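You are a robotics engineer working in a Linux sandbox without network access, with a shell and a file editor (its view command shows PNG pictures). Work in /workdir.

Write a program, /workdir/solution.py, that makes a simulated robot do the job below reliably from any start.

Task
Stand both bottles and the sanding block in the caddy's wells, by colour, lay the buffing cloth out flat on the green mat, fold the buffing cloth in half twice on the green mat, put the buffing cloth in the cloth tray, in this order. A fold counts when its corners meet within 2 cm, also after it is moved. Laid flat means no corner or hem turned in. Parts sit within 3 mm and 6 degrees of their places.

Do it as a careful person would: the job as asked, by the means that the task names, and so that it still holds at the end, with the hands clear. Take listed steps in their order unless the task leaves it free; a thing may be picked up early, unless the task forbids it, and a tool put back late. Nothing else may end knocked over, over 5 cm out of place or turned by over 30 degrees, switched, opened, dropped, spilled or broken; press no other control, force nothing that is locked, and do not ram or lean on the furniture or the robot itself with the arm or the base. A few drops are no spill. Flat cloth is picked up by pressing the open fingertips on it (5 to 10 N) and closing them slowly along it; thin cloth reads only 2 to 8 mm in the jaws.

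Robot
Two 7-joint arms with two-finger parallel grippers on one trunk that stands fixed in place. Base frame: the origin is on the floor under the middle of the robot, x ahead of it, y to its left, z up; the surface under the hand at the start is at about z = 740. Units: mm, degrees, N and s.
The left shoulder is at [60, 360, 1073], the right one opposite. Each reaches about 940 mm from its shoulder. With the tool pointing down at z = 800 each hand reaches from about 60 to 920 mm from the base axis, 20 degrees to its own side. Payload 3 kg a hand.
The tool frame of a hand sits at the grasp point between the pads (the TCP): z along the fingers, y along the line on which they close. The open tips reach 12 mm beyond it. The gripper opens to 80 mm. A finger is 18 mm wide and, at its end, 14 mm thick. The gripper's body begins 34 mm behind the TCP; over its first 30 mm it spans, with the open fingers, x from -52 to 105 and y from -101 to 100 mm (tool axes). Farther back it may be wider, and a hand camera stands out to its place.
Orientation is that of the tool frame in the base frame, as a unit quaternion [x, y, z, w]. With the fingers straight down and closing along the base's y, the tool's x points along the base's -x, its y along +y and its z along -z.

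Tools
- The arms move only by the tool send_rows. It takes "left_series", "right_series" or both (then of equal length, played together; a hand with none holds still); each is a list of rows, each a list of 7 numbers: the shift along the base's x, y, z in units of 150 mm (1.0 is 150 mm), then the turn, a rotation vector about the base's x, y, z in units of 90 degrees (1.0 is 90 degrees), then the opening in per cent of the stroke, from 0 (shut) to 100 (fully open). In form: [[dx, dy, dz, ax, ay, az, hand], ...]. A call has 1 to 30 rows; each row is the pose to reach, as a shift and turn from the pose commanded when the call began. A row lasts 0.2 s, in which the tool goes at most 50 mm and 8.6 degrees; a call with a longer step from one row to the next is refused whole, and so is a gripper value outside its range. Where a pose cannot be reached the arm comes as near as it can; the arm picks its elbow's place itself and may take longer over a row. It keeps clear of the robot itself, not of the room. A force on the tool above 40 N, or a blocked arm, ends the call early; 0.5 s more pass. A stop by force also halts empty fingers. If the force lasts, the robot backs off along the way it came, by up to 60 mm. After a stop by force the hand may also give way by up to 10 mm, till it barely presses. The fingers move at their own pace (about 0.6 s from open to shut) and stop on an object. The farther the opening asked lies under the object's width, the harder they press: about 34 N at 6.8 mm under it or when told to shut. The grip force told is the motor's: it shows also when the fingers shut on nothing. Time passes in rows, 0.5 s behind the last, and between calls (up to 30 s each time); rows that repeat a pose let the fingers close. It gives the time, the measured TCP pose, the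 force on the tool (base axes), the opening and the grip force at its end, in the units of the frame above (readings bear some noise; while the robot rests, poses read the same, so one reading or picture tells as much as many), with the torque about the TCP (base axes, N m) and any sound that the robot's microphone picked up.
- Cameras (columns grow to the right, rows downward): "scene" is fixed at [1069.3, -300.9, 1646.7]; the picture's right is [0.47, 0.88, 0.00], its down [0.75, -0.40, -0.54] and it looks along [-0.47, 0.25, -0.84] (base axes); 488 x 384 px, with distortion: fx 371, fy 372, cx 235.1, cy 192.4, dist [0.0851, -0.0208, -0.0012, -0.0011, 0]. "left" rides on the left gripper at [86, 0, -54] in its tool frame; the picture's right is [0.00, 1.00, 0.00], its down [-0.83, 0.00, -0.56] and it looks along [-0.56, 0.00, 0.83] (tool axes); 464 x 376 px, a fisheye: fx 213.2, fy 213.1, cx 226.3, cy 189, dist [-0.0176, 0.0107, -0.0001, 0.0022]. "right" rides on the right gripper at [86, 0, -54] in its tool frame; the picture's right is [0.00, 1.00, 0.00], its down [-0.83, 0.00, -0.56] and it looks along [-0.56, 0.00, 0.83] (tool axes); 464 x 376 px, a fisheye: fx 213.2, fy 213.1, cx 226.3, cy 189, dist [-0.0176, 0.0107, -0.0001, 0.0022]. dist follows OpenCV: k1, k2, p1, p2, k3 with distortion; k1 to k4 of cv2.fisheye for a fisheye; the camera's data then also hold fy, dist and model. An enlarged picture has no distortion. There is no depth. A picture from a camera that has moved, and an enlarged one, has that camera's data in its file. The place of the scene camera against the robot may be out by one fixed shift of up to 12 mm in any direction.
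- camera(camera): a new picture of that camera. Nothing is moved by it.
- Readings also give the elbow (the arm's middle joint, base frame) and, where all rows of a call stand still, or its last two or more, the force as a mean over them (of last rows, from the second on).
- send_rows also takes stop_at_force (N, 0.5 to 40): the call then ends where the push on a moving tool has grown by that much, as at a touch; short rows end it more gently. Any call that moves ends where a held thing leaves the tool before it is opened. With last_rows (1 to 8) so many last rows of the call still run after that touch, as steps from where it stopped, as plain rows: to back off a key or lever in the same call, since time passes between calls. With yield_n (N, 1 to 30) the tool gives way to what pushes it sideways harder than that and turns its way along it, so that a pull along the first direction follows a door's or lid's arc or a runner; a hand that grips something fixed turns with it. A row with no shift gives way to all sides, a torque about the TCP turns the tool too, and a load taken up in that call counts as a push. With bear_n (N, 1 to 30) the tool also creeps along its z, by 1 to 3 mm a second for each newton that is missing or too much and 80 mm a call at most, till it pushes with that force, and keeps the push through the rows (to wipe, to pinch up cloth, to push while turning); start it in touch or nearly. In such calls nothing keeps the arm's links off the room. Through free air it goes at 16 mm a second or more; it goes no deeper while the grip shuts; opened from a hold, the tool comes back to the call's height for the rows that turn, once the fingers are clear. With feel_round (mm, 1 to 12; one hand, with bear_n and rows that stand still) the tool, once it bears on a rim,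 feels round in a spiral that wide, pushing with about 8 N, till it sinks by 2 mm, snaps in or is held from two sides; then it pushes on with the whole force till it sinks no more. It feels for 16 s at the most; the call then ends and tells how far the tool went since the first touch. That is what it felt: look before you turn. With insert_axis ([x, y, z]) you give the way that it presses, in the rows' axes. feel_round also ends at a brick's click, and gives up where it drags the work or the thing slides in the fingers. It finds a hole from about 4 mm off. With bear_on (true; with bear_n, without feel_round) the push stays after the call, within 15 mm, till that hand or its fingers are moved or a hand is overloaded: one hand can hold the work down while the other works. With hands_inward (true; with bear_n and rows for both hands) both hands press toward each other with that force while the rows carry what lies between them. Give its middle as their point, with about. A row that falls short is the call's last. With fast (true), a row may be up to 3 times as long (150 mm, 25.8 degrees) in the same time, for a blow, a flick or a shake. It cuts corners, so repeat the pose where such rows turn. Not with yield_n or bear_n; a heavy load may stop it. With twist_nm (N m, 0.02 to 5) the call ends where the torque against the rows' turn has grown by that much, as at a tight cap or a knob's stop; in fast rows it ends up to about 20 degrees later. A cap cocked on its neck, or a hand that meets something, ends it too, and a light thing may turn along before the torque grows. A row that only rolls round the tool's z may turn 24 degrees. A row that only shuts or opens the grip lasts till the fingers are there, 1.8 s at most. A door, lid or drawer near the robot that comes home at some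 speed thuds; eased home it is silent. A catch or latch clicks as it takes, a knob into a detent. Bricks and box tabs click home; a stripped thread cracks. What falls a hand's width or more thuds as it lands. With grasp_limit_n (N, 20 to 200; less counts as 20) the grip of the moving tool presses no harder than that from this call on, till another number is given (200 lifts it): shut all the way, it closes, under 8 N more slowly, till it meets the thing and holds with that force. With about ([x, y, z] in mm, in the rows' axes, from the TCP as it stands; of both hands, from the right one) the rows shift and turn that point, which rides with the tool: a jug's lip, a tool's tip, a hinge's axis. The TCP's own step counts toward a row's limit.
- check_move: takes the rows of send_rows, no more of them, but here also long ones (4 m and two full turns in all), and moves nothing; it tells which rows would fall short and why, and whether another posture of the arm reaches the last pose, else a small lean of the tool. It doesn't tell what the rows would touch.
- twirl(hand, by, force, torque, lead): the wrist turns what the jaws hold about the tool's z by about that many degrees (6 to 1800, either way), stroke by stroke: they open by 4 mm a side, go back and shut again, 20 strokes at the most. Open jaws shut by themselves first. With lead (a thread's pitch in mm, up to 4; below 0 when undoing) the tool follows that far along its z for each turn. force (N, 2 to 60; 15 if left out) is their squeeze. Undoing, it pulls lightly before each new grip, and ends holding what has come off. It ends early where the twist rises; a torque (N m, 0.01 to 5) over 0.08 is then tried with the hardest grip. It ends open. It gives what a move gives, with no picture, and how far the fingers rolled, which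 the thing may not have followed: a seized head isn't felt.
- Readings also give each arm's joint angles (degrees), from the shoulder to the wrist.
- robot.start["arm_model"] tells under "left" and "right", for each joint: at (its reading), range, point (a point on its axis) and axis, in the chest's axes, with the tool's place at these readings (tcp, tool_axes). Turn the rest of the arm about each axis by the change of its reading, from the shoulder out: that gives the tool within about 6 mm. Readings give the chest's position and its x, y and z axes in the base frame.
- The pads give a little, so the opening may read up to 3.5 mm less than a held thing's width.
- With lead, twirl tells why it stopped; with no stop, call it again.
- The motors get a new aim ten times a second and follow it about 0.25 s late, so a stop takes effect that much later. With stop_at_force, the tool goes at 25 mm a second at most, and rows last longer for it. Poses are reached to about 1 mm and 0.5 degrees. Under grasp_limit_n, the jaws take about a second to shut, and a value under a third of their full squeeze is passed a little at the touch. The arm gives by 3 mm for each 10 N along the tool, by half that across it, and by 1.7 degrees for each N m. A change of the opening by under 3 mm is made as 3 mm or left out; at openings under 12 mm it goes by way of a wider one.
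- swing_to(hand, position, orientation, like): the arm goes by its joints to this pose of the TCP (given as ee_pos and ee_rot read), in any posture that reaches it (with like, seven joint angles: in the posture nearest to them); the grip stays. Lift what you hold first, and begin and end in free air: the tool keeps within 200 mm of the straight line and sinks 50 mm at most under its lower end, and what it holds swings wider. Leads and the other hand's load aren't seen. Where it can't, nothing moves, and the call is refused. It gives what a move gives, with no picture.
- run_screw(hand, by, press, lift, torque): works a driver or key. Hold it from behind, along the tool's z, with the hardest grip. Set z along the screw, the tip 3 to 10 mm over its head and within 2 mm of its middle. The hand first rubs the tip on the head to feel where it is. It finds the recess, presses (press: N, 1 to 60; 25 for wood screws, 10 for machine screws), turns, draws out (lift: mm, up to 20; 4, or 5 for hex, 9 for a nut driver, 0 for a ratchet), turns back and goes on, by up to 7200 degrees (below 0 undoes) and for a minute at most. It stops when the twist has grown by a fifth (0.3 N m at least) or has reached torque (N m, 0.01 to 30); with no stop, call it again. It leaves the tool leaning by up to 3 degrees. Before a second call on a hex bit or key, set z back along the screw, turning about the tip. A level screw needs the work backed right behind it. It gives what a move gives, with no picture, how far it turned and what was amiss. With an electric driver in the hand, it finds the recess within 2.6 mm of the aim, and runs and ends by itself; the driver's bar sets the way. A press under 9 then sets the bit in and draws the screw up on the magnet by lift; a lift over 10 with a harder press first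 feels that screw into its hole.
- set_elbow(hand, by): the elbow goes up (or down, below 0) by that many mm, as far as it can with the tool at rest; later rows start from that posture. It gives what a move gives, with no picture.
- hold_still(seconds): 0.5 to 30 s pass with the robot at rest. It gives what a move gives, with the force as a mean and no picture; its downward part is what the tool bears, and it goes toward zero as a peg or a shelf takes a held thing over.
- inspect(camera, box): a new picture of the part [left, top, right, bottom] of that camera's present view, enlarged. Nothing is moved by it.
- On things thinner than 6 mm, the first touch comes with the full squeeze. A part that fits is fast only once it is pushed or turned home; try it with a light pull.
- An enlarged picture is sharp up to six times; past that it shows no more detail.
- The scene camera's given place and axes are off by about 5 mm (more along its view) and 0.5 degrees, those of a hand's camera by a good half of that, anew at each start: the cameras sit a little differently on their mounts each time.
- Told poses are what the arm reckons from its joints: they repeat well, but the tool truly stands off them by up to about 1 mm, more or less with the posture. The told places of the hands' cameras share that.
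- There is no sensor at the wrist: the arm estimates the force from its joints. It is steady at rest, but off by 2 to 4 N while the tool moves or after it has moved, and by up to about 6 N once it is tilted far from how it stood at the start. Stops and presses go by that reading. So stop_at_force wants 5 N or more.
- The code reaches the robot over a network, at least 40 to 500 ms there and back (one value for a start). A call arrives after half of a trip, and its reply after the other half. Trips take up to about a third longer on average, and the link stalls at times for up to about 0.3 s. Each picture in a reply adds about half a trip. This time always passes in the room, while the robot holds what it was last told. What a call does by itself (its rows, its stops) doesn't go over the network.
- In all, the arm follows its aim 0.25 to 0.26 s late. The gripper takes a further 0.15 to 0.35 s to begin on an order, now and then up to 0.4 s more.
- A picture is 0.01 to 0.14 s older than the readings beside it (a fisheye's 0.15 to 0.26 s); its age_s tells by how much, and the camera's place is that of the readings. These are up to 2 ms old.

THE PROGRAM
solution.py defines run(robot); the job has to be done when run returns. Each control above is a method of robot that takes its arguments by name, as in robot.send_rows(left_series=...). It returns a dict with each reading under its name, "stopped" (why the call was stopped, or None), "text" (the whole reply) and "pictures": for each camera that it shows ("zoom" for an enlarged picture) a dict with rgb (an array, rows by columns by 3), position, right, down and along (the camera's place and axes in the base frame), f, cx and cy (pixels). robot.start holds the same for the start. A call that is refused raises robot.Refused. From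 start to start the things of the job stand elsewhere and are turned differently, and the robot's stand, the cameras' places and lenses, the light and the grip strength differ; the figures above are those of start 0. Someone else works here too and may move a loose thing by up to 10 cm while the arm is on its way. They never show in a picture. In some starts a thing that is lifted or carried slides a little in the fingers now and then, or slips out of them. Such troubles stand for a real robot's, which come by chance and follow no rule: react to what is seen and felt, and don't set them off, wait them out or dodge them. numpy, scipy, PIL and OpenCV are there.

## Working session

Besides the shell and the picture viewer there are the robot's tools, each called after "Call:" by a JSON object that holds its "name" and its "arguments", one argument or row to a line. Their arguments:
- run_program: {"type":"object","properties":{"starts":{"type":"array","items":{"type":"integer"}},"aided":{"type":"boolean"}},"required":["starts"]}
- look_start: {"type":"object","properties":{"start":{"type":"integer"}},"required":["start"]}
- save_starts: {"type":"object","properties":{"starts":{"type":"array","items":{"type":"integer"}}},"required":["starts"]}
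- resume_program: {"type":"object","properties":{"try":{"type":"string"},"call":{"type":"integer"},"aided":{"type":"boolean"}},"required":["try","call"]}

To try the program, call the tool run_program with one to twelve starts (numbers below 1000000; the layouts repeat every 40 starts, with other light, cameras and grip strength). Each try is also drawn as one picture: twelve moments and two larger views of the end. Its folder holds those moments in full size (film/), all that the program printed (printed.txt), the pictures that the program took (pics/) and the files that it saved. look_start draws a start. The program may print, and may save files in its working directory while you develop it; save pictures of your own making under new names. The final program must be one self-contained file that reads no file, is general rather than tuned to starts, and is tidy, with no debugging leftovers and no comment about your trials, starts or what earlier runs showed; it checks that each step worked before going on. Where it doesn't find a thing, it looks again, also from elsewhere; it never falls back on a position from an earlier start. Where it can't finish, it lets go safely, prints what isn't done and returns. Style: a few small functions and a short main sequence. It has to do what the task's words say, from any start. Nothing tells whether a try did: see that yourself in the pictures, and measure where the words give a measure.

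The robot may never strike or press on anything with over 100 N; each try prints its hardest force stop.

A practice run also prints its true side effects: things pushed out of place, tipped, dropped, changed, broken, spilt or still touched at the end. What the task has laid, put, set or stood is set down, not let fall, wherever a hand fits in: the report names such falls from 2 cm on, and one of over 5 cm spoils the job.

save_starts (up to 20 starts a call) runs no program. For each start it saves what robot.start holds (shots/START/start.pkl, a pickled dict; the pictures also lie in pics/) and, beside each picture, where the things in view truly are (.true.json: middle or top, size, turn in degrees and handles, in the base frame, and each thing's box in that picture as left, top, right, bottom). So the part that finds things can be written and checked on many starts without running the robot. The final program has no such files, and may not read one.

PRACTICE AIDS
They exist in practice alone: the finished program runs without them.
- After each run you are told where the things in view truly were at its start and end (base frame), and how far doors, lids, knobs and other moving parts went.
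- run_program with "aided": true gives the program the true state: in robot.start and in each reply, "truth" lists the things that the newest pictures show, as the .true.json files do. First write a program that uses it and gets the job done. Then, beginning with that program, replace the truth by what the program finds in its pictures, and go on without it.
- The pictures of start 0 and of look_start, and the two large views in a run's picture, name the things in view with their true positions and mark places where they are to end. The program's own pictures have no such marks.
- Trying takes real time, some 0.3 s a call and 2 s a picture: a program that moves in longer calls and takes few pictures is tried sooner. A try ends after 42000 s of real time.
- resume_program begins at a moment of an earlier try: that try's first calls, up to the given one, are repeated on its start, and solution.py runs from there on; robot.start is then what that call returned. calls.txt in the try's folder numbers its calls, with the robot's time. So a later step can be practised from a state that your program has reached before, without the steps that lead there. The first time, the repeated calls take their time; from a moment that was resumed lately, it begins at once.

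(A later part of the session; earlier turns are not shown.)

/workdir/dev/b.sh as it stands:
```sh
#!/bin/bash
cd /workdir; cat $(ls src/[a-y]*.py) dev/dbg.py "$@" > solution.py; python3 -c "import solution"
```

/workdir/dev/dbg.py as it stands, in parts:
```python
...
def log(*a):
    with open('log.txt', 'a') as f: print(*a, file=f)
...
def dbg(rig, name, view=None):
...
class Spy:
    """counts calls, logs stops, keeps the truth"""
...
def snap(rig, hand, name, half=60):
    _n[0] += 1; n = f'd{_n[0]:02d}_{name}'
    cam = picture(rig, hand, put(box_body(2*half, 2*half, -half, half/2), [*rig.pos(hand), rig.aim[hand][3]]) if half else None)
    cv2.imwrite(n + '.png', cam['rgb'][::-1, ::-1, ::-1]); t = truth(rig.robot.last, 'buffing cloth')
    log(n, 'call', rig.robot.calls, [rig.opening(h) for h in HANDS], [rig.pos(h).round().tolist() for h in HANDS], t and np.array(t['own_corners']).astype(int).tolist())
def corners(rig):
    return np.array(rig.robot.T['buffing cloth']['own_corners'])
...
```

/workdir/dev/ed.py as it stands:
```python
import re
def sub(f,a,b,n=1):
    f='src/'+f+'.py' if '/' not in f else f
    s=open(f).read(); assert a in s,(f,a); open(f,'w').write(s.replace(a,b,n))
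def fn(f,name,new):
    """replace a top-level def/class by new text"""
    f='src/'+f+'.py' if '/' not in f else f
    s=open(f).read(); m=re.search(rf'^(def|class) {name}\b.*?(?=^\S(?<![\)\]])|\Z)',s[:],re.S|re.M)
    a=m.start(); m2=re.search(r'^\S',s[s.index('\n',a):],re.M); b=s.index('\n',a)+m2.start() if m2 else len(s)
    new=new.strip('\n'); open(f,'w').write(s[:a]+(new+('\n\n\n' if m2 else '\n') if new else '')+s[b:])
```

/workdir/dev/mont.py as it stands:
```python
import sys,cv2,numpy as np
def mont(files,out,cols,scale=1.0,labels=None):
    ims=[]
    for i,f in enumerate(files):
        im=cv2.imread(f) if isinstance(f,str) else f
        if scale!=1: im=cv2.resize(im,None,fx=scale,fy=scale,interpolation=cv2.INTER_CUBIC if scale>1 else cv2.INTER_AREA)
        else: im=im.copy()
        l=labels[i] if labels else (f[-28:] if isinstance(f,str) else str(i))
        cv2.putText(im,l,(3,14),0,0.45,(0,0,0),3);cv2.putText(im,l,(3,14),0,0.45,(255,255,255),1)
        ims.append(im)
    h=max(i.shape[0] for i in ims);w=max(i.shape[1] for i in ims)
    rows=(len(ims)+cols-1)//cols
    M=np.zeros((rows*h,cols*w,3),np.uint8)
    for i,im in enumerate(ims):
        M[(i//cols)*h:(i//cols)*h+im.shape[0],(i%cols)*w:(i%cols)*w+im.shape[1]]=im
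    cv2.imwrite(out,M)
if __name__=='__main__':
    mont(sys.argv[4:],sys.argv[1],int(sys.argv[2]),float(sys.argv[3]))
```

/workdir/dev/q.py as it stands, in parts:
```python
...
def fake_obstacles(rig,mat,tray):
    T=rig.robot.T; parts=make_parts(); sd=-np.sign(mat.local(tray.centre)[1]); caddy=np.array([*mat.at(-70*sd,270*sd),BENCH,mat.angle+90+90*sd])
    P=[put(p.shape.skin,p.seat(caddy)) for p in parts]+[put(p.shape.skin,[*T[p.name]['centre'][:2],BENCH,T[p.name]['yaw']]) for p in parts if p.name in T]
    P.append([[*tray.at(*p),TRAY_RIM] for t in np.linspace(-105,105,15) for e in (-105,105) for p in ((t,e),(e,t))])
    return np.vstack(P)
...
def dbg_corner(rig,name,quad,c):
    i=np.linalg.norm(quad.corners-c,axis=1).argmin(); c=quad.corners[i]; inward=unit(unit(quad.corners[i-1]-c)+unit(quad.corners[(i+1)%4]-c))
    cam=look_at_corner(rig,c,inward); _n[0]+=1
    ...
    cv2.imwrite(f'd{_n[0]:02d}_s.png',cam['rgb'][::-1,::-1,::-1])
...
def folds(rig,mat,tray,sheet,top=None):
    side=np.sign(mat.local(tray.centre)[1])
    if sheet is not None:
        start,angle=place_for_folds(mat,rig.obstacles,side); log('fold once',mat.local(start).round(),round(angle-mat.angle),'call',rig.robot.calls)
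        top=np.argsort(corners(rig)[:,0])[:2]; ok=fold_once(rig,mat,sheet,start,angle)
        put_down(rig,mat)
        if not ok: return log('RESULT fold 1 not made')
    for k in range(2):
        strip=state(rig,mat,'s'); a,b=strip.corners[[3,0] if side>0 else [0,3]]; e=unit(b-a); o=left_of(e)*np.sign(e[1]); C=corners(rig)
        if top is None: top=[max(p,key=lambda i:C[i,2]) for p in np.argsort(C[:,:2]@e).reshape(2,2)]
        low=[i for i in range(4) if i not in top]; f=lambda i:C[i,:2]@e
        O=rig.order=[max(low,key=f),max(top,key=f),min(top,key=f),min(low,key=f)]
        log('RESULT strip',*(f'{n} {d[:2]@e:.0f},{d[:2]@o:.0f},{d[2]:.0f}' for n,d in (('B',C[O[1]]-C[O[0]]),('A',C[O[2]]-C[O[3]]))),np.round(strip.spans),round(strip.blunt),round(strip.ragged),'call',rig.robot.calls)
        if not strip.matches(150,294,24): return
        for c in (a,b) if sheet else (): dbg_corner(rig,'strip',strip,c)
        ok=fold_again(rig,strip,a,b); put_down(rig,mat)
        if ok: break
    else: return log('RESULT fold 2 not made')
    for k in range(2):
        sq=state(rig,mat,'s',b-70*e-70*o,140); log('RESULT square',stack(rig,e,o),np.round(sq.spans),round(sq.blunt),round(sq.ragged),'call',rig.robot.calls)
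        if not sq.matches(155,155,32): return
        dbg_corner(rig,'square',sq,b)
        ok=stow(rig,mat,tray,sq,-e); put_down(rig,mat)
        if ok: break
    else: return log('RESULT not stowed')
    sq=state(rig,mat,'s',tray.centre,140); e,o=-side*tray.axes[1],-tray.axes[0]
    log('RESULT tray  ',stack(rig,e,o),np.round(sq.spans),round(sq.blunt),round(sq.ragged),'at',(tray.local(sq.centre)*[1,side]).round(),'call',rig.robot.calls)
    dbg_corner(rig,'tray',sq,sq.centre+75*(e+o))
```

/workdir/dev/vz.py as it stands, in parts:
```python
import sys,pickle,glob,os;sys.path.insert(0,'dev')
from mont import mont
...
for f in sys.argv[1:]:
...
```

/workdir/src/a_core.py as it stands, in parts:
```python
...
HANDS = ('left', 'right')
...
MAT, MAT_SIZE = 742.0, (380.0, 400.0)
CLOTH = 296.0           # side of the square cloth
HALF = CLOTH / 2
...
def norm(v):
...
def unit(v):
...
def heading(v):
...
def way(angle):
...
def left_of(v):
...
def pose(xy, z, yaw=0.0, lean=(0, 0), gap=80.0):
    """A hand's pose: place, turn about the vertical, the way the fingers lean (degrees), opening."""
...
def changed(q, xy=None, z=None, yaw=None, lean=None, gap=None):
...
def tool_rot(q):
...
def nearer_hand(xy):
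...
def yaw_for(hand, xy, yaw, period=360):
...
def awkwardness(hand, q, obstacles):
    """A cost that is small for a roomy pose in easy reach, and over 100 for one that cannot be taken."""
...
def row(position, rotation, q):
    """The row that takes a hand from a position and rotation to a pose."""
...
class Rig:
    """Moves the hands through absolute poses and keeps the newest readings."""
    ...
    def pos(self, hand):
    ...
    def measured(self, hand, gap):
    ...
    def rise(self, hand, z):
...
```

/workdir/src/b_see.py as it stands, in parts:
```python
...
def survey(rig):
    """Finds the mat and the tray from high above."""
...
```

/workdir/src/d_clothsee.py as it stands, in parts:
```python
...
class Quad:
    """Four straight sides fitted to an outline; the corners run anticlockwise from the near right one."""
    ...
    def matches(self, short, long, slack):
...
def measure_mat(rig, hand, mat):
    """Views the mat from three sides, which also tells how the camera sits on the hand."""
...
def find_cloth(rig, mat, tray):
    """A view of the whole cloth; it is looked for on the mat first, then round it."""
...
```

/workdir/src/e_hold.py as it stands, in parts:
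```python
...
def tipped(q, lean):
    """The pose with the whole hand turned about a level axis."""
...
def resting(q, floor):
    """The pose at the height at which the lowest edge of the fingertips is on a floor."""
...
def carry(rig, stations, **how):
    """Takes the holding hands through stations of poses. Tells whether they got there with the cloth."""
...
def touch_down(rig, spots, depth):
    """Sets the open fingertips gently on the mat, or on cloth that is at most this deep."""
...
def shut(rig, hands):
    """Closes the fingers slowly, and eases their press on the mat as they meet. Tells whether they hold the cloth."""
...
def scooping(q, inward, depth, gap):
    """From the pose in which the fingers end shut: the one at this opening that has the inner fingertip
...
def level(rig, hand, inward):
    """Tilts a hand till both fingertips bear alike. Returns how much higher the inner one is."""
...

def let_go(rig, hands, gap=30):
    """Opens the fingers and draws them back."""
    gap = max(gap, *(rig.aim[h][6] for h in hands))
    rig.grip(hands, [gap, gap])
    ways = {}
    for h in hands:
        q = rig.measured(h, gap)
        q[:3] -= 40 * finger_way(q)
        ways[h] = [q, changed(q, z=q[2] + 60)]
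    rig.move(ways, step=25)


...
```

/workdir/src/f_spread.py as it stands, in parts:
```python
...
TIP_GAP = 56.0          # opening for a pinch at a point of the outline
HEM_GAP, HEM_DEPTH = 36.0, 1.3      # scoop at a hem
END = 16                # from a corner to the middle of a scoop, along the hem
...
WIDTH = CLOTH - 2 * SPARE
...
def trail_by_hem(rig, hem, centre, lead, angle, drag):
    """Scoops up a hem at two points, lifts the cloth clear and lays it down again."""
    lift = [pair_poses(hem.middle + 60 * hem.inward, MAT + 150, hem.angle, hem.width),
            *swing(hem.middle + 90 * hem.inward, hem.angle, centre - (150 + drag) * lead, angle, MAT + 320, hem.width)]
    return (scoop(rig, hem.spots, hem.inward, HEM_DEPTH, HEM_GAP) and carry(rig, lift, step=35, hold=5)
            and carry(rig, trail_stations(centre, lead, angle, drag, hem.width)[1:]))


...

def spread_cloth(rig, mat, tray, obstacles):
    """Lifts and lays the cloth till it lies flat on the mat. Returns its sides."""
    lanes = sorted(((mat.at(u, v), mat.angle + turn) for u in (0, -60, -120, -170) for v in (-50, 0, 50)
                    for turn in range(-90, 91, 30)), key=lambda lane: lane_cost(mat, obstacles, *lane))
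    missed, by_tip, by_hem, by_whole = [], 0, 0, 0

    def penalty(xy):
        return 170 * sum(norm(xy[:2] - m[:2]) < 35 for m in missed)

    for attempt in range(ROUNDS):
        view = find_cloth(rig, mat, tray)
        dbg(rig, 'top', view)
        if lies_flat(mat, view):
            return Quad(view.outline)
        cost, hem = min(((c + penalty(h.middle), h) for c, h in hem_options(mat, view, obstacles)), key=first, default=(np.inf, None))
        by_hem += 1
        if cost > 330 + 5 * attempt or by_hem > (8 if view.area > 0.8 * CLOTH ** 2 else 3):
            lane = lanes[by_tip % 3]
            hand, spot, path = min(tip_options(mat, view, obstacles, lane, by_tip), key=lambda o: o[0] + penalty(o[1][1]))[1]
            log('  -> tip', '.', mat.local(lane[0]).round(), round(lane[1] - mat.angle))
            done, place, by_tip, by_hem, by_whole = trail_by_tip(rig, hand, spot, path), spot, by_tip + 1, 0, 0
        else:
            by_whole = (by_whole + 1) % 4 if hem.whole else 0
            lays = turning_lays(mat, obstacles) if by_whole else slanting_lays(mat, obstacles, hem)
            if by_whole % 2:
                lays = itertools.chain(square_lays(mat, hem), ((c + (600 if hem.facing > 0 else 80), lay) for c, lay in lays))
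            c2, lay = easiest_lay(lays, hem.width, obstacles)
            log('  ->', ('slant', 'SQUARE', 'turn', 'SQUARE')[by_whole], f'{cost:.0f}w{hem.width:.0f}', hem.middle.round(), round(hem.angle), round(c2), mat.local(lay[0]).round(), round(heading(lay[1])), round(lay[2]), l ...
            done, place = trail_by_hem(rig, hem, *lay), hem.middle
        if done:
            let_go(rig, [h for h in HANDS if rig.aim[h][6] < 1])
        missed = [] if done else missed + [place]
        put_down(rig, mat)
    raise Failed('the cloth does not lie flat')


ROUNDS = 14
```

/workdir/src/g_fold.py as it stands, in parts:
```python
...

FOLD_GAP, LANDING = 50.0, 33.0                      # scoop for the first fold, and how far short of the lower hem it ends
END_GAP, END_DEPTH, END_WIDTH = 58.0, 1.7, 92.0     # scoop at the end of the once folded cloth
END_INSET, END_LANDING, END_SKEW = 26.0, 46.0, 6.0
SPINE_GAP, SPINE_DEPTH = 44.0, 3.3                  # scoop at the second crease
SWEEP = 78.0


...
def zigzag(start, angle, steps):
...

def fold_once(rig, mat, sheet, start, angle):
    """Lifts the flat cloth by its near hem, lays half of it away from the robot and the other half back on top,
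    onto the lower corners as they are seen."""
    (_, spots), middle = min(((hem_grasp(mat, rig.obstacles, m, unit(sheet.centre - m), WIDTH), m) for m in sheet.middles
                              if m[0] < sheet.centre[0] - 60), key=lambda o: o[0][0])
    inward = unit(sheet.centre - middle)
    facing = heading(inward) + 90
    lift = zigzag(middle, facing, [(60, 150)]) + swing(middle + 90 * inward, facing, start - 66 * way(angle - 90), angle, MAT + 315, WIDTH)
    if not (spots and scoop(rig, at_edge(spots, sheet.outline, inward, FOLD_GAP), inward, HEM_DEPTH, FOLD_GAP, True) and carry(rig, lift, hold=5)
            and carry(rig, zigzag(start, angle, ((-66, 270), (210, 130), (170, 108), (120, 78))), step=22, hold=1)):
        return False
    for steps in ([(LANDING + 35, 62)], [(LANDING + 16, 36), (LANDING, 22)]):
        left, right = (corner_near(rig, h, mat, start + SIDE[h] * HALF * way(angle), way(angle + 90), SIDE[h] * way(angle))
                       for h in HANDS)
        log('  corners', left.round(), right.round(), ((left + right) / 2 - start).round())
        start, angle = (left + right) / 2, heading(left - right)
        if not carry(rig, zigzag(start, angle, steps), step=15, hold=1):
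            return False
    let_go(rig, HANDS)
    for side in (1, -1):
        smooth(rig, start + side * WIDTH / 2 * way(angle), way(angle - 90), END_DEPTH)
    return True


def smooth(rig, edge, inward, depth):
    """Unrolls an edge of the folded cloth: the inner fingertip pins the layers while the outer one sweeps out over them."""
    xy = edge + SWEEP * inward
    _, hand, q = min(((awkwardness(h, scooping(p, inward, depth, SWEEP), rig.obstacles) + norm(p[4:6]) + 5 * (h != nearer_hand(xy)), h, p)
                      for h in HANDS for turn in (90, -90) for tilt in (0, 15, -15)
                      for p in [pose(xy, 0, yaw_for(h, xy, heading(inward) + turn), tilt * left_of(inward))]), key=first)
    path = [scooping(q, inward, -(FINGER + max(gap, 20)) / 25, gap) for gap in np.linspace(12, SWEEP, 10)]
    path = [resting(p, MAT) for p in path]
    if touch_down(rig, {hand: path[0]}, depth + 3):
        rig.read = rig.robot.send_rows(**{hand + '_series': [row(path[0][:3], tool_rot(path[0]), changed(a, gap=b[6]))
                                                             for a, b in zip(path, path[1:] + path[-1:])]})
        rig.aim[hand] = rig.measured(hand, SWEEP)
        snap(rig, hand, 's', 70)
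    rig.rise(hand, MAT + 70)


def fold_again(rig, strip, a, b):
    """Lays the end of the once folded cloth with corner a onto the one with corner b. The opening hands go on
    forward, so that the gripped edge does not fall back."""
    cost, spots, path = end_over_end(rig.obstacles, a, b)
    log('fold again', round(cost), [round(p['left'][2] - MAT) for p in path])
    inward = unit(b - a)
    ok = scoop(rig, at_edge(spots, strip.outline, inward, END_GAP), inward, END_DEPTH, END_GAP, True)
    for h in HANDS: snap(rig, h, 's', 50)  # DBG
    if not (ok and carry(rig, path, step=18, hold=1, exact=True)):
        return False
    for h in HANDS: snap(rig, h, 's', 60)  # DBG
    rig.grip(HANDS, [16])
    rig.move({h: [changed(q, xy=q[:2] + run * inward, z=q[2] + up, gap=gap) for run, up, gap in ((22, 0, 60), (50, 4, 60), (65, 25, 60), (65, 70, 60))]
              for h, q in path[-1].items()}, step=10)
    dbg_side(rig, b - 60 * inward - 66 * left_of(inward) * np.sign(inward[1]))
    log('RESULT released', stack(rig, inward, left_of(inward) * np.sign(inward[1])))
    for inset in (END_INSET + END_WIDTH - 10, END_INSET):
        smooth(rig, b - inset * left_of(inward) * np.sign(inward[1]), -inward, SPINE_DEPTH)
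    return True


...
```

View /workdir/dev/m1.png

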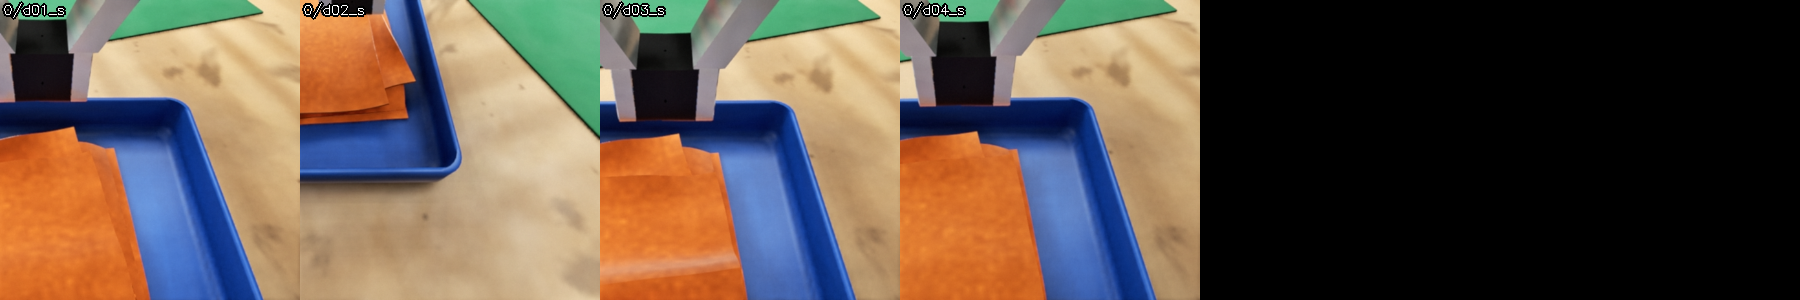

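```bash
cd /workdir; for s in 8 16; do grep -h '^  ->\|^  quad' runs/090_start$s/log.txt | sed 's/quad \[\[.*\]\] //' | paste - - | cut -c1-120; done; COLS=10 N=190 HALF=200 python3 dev/vz.py $(ls runs/090_start8/d*_top.pkl | tail -10) $(ls runs/090_start16/d*_top.pkl | tail -10)
```

```text
  [128. 185.] 31.7 17.1	  [128. 185.] 31.7 17.1
  -> tip . [-120.  -50.] 30	  [134. 334.] 42.4 32.9
  [134. 334.] 42.4 32.9	  -> slant 286w92 [496.  16.] 47 128 [-126.  -42.] 128 38 25
  [149. 263.] 31.3 23.0	  [149. 263.] 31.3 23.0
  -> tip . [-120.    0.] 30	  [188. 347.] 59.9 43.6
  [188. 347.] 59.9 43.6	  -> slant 225w121 [536.  -5.] 175 141 [-135.   23.] -142 128 25
  [250. 281.] 66.7 54.3	  [250. 281.] 66.7 54.3
  -> SQUARE 44w200 [555. 196.] 37 78 [-15. -35.] -171 99 10	  [286. 293.] 17.7 13.3
  [286. 293.] 17.7 13.3	  -> turn 76w212 [596.  60.] 99 50 [-110.  -50.] 9 99 70
  [290. 295.] 18.0 12.8	  [290. 295.] 18.0 12.8
  -> SQUARE 104w190 [491.  27.] 100 78 [-15. -35.] -171 99 10	  [291. 296.] 16.5 11.4
  [291. 296.] 16.5 11.4	  -> slant 96w215 [592.  79.] 101 88 [-106.  -29.] -142 128 25
  [286. 295.] 9.3 8.0	  [286. 295.] 9.3 8.0
  -> SQUARE 121w201 [549. 200.] 37 78 [-15. -35.] -171 99 10	  [293. 295.] 18.9 13.2
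  [293. 295.] 18.9 13.2	  -> turn 112w209 [585.  62.] 100 50 [-110.  -50.] 9 99 70
  [288. 290.] 6.3 16.0	  [288. 290.] 6.3 16.0
  -> SQUARE 43w207 [477.  31.] 99 78 [-15.  -0.] -171 99 10	  [282. 292.] 4.8 10.9
  [282. 292.] 4.8 10.9	  -> tip . [-120.   50.] 30
  [151. 344.] 107.7 76.9	  [151. 344.] 107.7 76.9
  -> tip . [-120.  -50.] 30	  [159. 340.] 84.4 59.2
  [159. 340.] 84.4 59.2	  -> tip . [-120.    0.] 30
  [140. 143.] 29.1 36.8	  [140. 143.] 29.1 36.8
  -> tip . [-120.  -50.] 30	  [117. 305.] 17.5 11.8
  [117. 305.] 17.5 11.8	  -> tip . [-120.   -0.] 30
  [131. 295.] 15.7 14.4	  [131. 295.] 15.7 14.4
  -> tip . [-170.  -50.] 30	  [134. 280.] 40.2 22.6
  [134. 280.] 40.2 22.6	  -> slant 305w116 [527. -27.] 104 133 [-116.  -34.] -52 38 25
  [181. 284.] 23.6 20.1	  [181. 284.] 23.6 20.1
  -> SQUARE 54w201 [557.  -1.] 134 80 [-15. -35.] -169 101 10	  [285. 293.] 19.7 14.1
  [285. 293.] 19.7 14.1	  -> turn 106w215 [607.  41.] 98 44 [-110.  -50.] 11 101 70
  [291. 294.] 13.5 9.7	  [291. 294.] 13.5 9.7
  -> SQUARE 18w208 [501.   3.] 102 81 [-15. -35.] -169 101 10	  [292. 292.] 12.7 14.0
  [292. 292.] 12.7 14.0	  -> slant 75w212 [605.  39.] 97 93 [-100.  -40.] -142 128 25
  [288. 294.] 16.1 11.9	  [288. 294.] 16.1 11.9
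  -> SQUARE 25w203 [550. 171.] 42 80 [-15. -35.] -169 101 10	  [292. 293.] 17.1 14.1
  [292. 293.] 17.1 14.1	  -> turn 116w208 [606.  45.] 98 44 [-110.  -50.] 11 101 70
  [267. 294.] 18.1 12.9	  [267. 294.] 18.1 12.9
  -> SQUARE 102w213 [754.  58.] 100 52 [-30. -35.] 11 101 70	  [268. 291.] 20.6 14.1
  [268. 291.] 20.6 14.1	  -> tip . [-120.  -50.] 30
  [128. 337.] 45.0 42.0	  [128. 337.] 45.0 42.0
  -> slant 316w102 [537. -26.] 79 136 [-122.  -37.] -52 38 25	  [132. 271.] 36.7 30.0
  [132. 271.] 36.7 30.0	  -> tip . [-120.   -0.] 30
```

View /workdir/dev/m1.png

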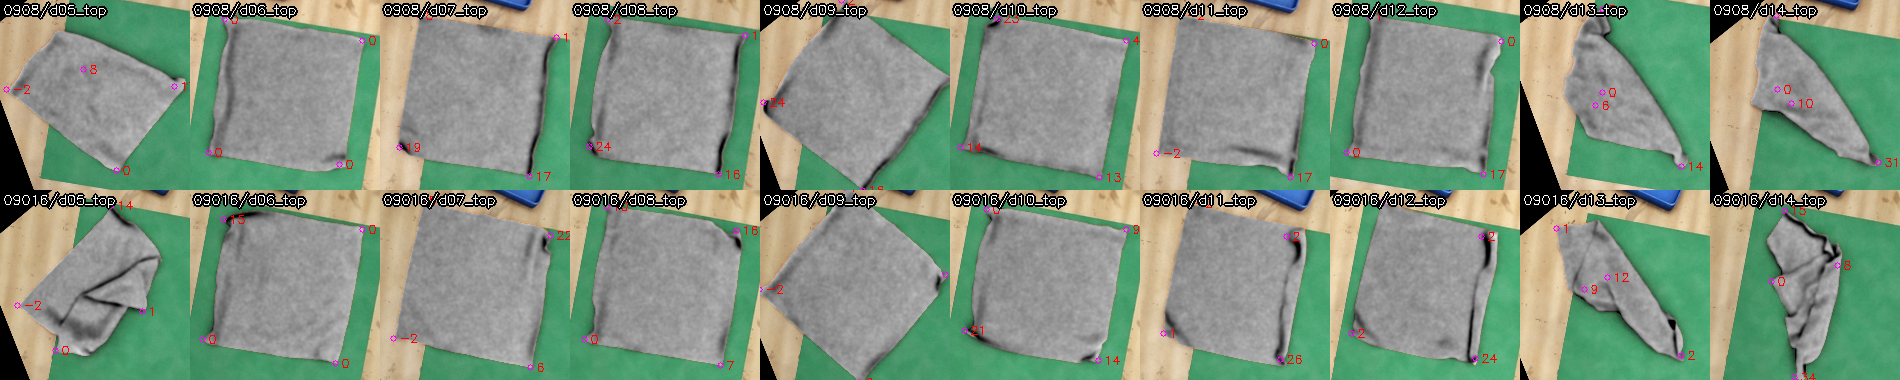

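```bash
cd /workdir; python3 - <<'E'
import sys; sys.path.insert(0,'dev')
from ed import *
fn('g_fold','smooth','')
sub('g_fold','\nSWEEP = 78.0','')
sub('e_hold','def let_go(','''def smooth(rig, edge, inward, depth):
    """Unrolls an edge that is curled up: the inner fingertip pins the cloth while the outer one sweeps out over it."""
    def sweep(hand, turn, tilt):
        q = pose(pin, 0, yaw_for(hand, pin, heading(inward) + turn), tilt * left_of(inward))
        path = [resting(tipped(changed(q, xy=pin - gap / 2 * inward, gap=gap), -2.3 * inward), MAT) for gap in np.linspace(12, 78, 10)]
        cost = max(awkwardness(hand, p, rig.obstacles) for p in path[::3]) + abs(tilt) + 5 * (hand != nearer_hand(pin))
        return cost, hand, path

    pin = edge + 70 * inward
    cost, hand, path = min(itertools.starmap(sweep, itertools.product(HANDS, (90, -90), (0, 15, -15, 30, -30))), key=first)
    log('  smooth', hand, edge.round(), round(cost))
    if cost < 140:
        if touch_down(rig, {hand: path[0]}, depth + 3):
            slide(rig, {hand: path})
        rig.rise(hand, MAT + 70)


def let_go(''')
fn('e_hold','scoop','''
def slide(rig, paths, ease=0.0):
    """Takes hands that press on the cloth through poses, counted from where they are. The fingers lag, so they are a row ahead."""
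    rig.read = rig.robot.send_rows(**{
        h + '_series': [row(path[0][:3], tool_rot(path[0]), changed(a, z=a[2] + ease, gap=b[6]))
                        for a, b in zip(path, path[1:] + path[-1:])] for h, path in paths.items()})
    for h, path in paths.items():
        rig.aim[h] = rig.measured(h, path[-1][6])


def scoop(rig, spots, inward, depth, gap):
    """Takes all layers at an edge: the inner fingertip pins them while the outer one gathers them along the mat."""
    if not touch_down(rig, {h: scooping(q, inward, depth, gap) for h, q in spots.items()}, 3):
        return False
    depths = {h: level(rig, h, inward) for h in spots}
    log('  depth', np.round(list(depths.values()), 1), gap)
    slide(rig, {h: [scooping(q, inward, depths[h], g) for g in np.linspace(gap, 12, int(gap / 4))] for h, q in spots.items()}, 1.5)
    return shut(rig, spots)


def scoop_old(rig, spots, inward, depth, gap):
    paths = {h: [scooping(q, inward, depth, g) for g in np.linspace(gap, 12, int(gap / 5))] for h, q in spots.items()}
    if not touch_down(rig, {h: path[0] for h, path in paths.items()}, 3):
        return False
    log('  depth old', gap)
    rig.read = rig.robot.send_rows(**{h + '_series': [row(path[0][:3], tool_rot(path[0]), q) for q in path[1:]]
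                                      for h, path in paths.items()})
    return shut(rig, spots)
''')
for k in range(3): sub('g_fold','_GAP, True)','_GAP)')
sub('f_spread','scoop(rig, hem.spots','scoop_old(rig, hem.spots')
sub('f_spread','HEM_GAP, HEM_DEPTH = 36.0','HEM_GAP, HEM_DEPTH = 38.0')
sub('g_fold','50.0, 33.0 ','50.0, 27.0 ')
sub('g_fold','= 58.0, 1.7, 92.0','= 45.0, 1.9, 92.0')
sub('g_fold','= 26.0, 46.0, 6.0','= 26.0, 34.0, -2.0\nOFFSET = 7.0')
sub('g_fold','= 44.0, 3.3 ','= 44.0, 3.1 ')
sub('g_fold','def fold_once(rig, mat, sheet, start, angle):','def fold_once(rig, mat, sheet, start, angle, side):')
sub('g_fold','carry(rig, zigzag(start, angle, steps), step=15','carry(rig, zigzag(start - side * OFFSET * way(angle), angle, steps), step=15')
sub('g_fold','''    for side in (1, -1):
        smooth(rig, start + side * WIDTH / 2 * way(angle)''','''    for end in (1, -1):
        smooth(rig, start + (end * (HALF - 34) - side * OFFSET) * way(angle)''')
sub('g_fold',"    for h in HANDS: snap(rig, h, 's', 50)  # DBG\n",'')
sub('g_fold',"    for h in HANDS: snap(rig, h, 's', 60)  # DBG\n",'')
sub('dev/q.py','sheet,start,angle)\n','sheet,start,angle,side)\n')
sub('f_spread','def spread_cloth(','''def smooth_out(rig, mat, tray, view, held):
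    """Smooths a cloth that is nearly flat where it was held, then at blunt corners. Returns a new view of it."""
    for stage in ('holds', 'corners'):
        quad, flaws = Quad(view.outline), []
        if not quad.matches(CLOTH - 6, CLOTH - 6, 32):
            break
        if stage == 'holds' and len(held) == 2:
            middle = min(quad.middles, key=lambda m: norm(m - np.mean(held, 0)))
            inward = unit(quad.centre - middle)
            flaws = [(middle + end * (HALF - 34) * left_of(inward), inward) for end in (1, -1)]
        if stage == 'corners':
            flaws = [(c, unit(quad.centre - c)) for c in quad.corners if np.linalg.norm(view.outline - c, axis=1).min() > 8]
        for edge, inward in flaws:
            smooth(rig, edge, inward, HEM_DEPTH)
        if flaws:
            view = find_cloth(rig, mat, tray)
            dbg(rig, 'top' + stage[0], view)
    return view


def spread_cloth(''')
sub('f_spread','def spread_cloth(rig, mat, tray, obstacles):','def spread_cloth(rig, mat, tray, corner=None):')
sub('f_spread','''Returns its sides."""
''','''A folded cloth is first taken at its open corner.
    Returns its sides."""
    obstacles = rig.obstacles
''')
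sub('f_spread','missed, by_tip, by_hem, by_whole = [], 0, 0, 0','missed, held, by_tip, by_hem, by_whole = [], [], 0, 0 if corner is None else 9, 0')
sub('f_spread','''        return 170 * sum(norm(xy[:2] - m[:2]) < 35 for m in missed)''','''        return 170 * sum(norm(xy[:2] - m[:2]) < 35 for m in missed) + (0 if corner is None or by_tip else 9 * norm(xy[:2] - corner))''')
sub('f_spread','''        dbg(rig, 'top', view)
''','''        dbg(rig, 'top', view)
        view = smooth_out(rig, mat, tray, view, held)
''')
sub('f_spread','''        if done:
            let_go(''','''        held = [rig.pos(h)[:2] for h in HANDS if rig.aim[h][6] < 1]
        if done:
            let_go(''')
sub('f_spread','ROUNDS = 14','ROUNDS = 20')
sub('dev/q.py',"        if not sq.matches(155,155,32): return\n","        rig.open_corner=b\n        if not sq.matches(155,155,32): return\n")
sub('dev/q.py',"    dbg_corner(rig,'tray',sq,sq.centre+75*(e+o))","    rig.open_corner=sq.centre+75*(e+o); dbg_corner(rig,'tray',sq,rig.open_corner)")
E
cat > dev/k1.py <<'E'

def run(robot):
    robot=Spy(robot); rig=Rig(robot); robot.rig=rig
    mat,tray=survey(rig); rig.obstacles=fake_obstacles(rig,mat,tray)
    for h in HANDS: mat=measure_mat(rig,h,mat)
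    rig.mat_dbg=(mat.centre,mat.angle,mat.size); rig.open_corner=None
    for cycle in range(3):
        try:
            sheet=spread_cloth(rig,mat,tray,rig.open_corner); rig.open_corner=None
            log('RESULT flat',np.round(sheet.spans),round(sheet.blunt),round(sheet.ragged),rig.truth_cloth['lies_open'],rig.truth_cloth['top_z'],'call',robot.calls)
            folds(rig,mat,tray,sheet)
        except Failed as e: log('RESULT',e)
        log('RESULT real',round(time.time()-_T0))
        if time.time()-_T0>2400: break
E
dev/b.sh dev/q.py dev/k1.py
```

```text
(no output)
```

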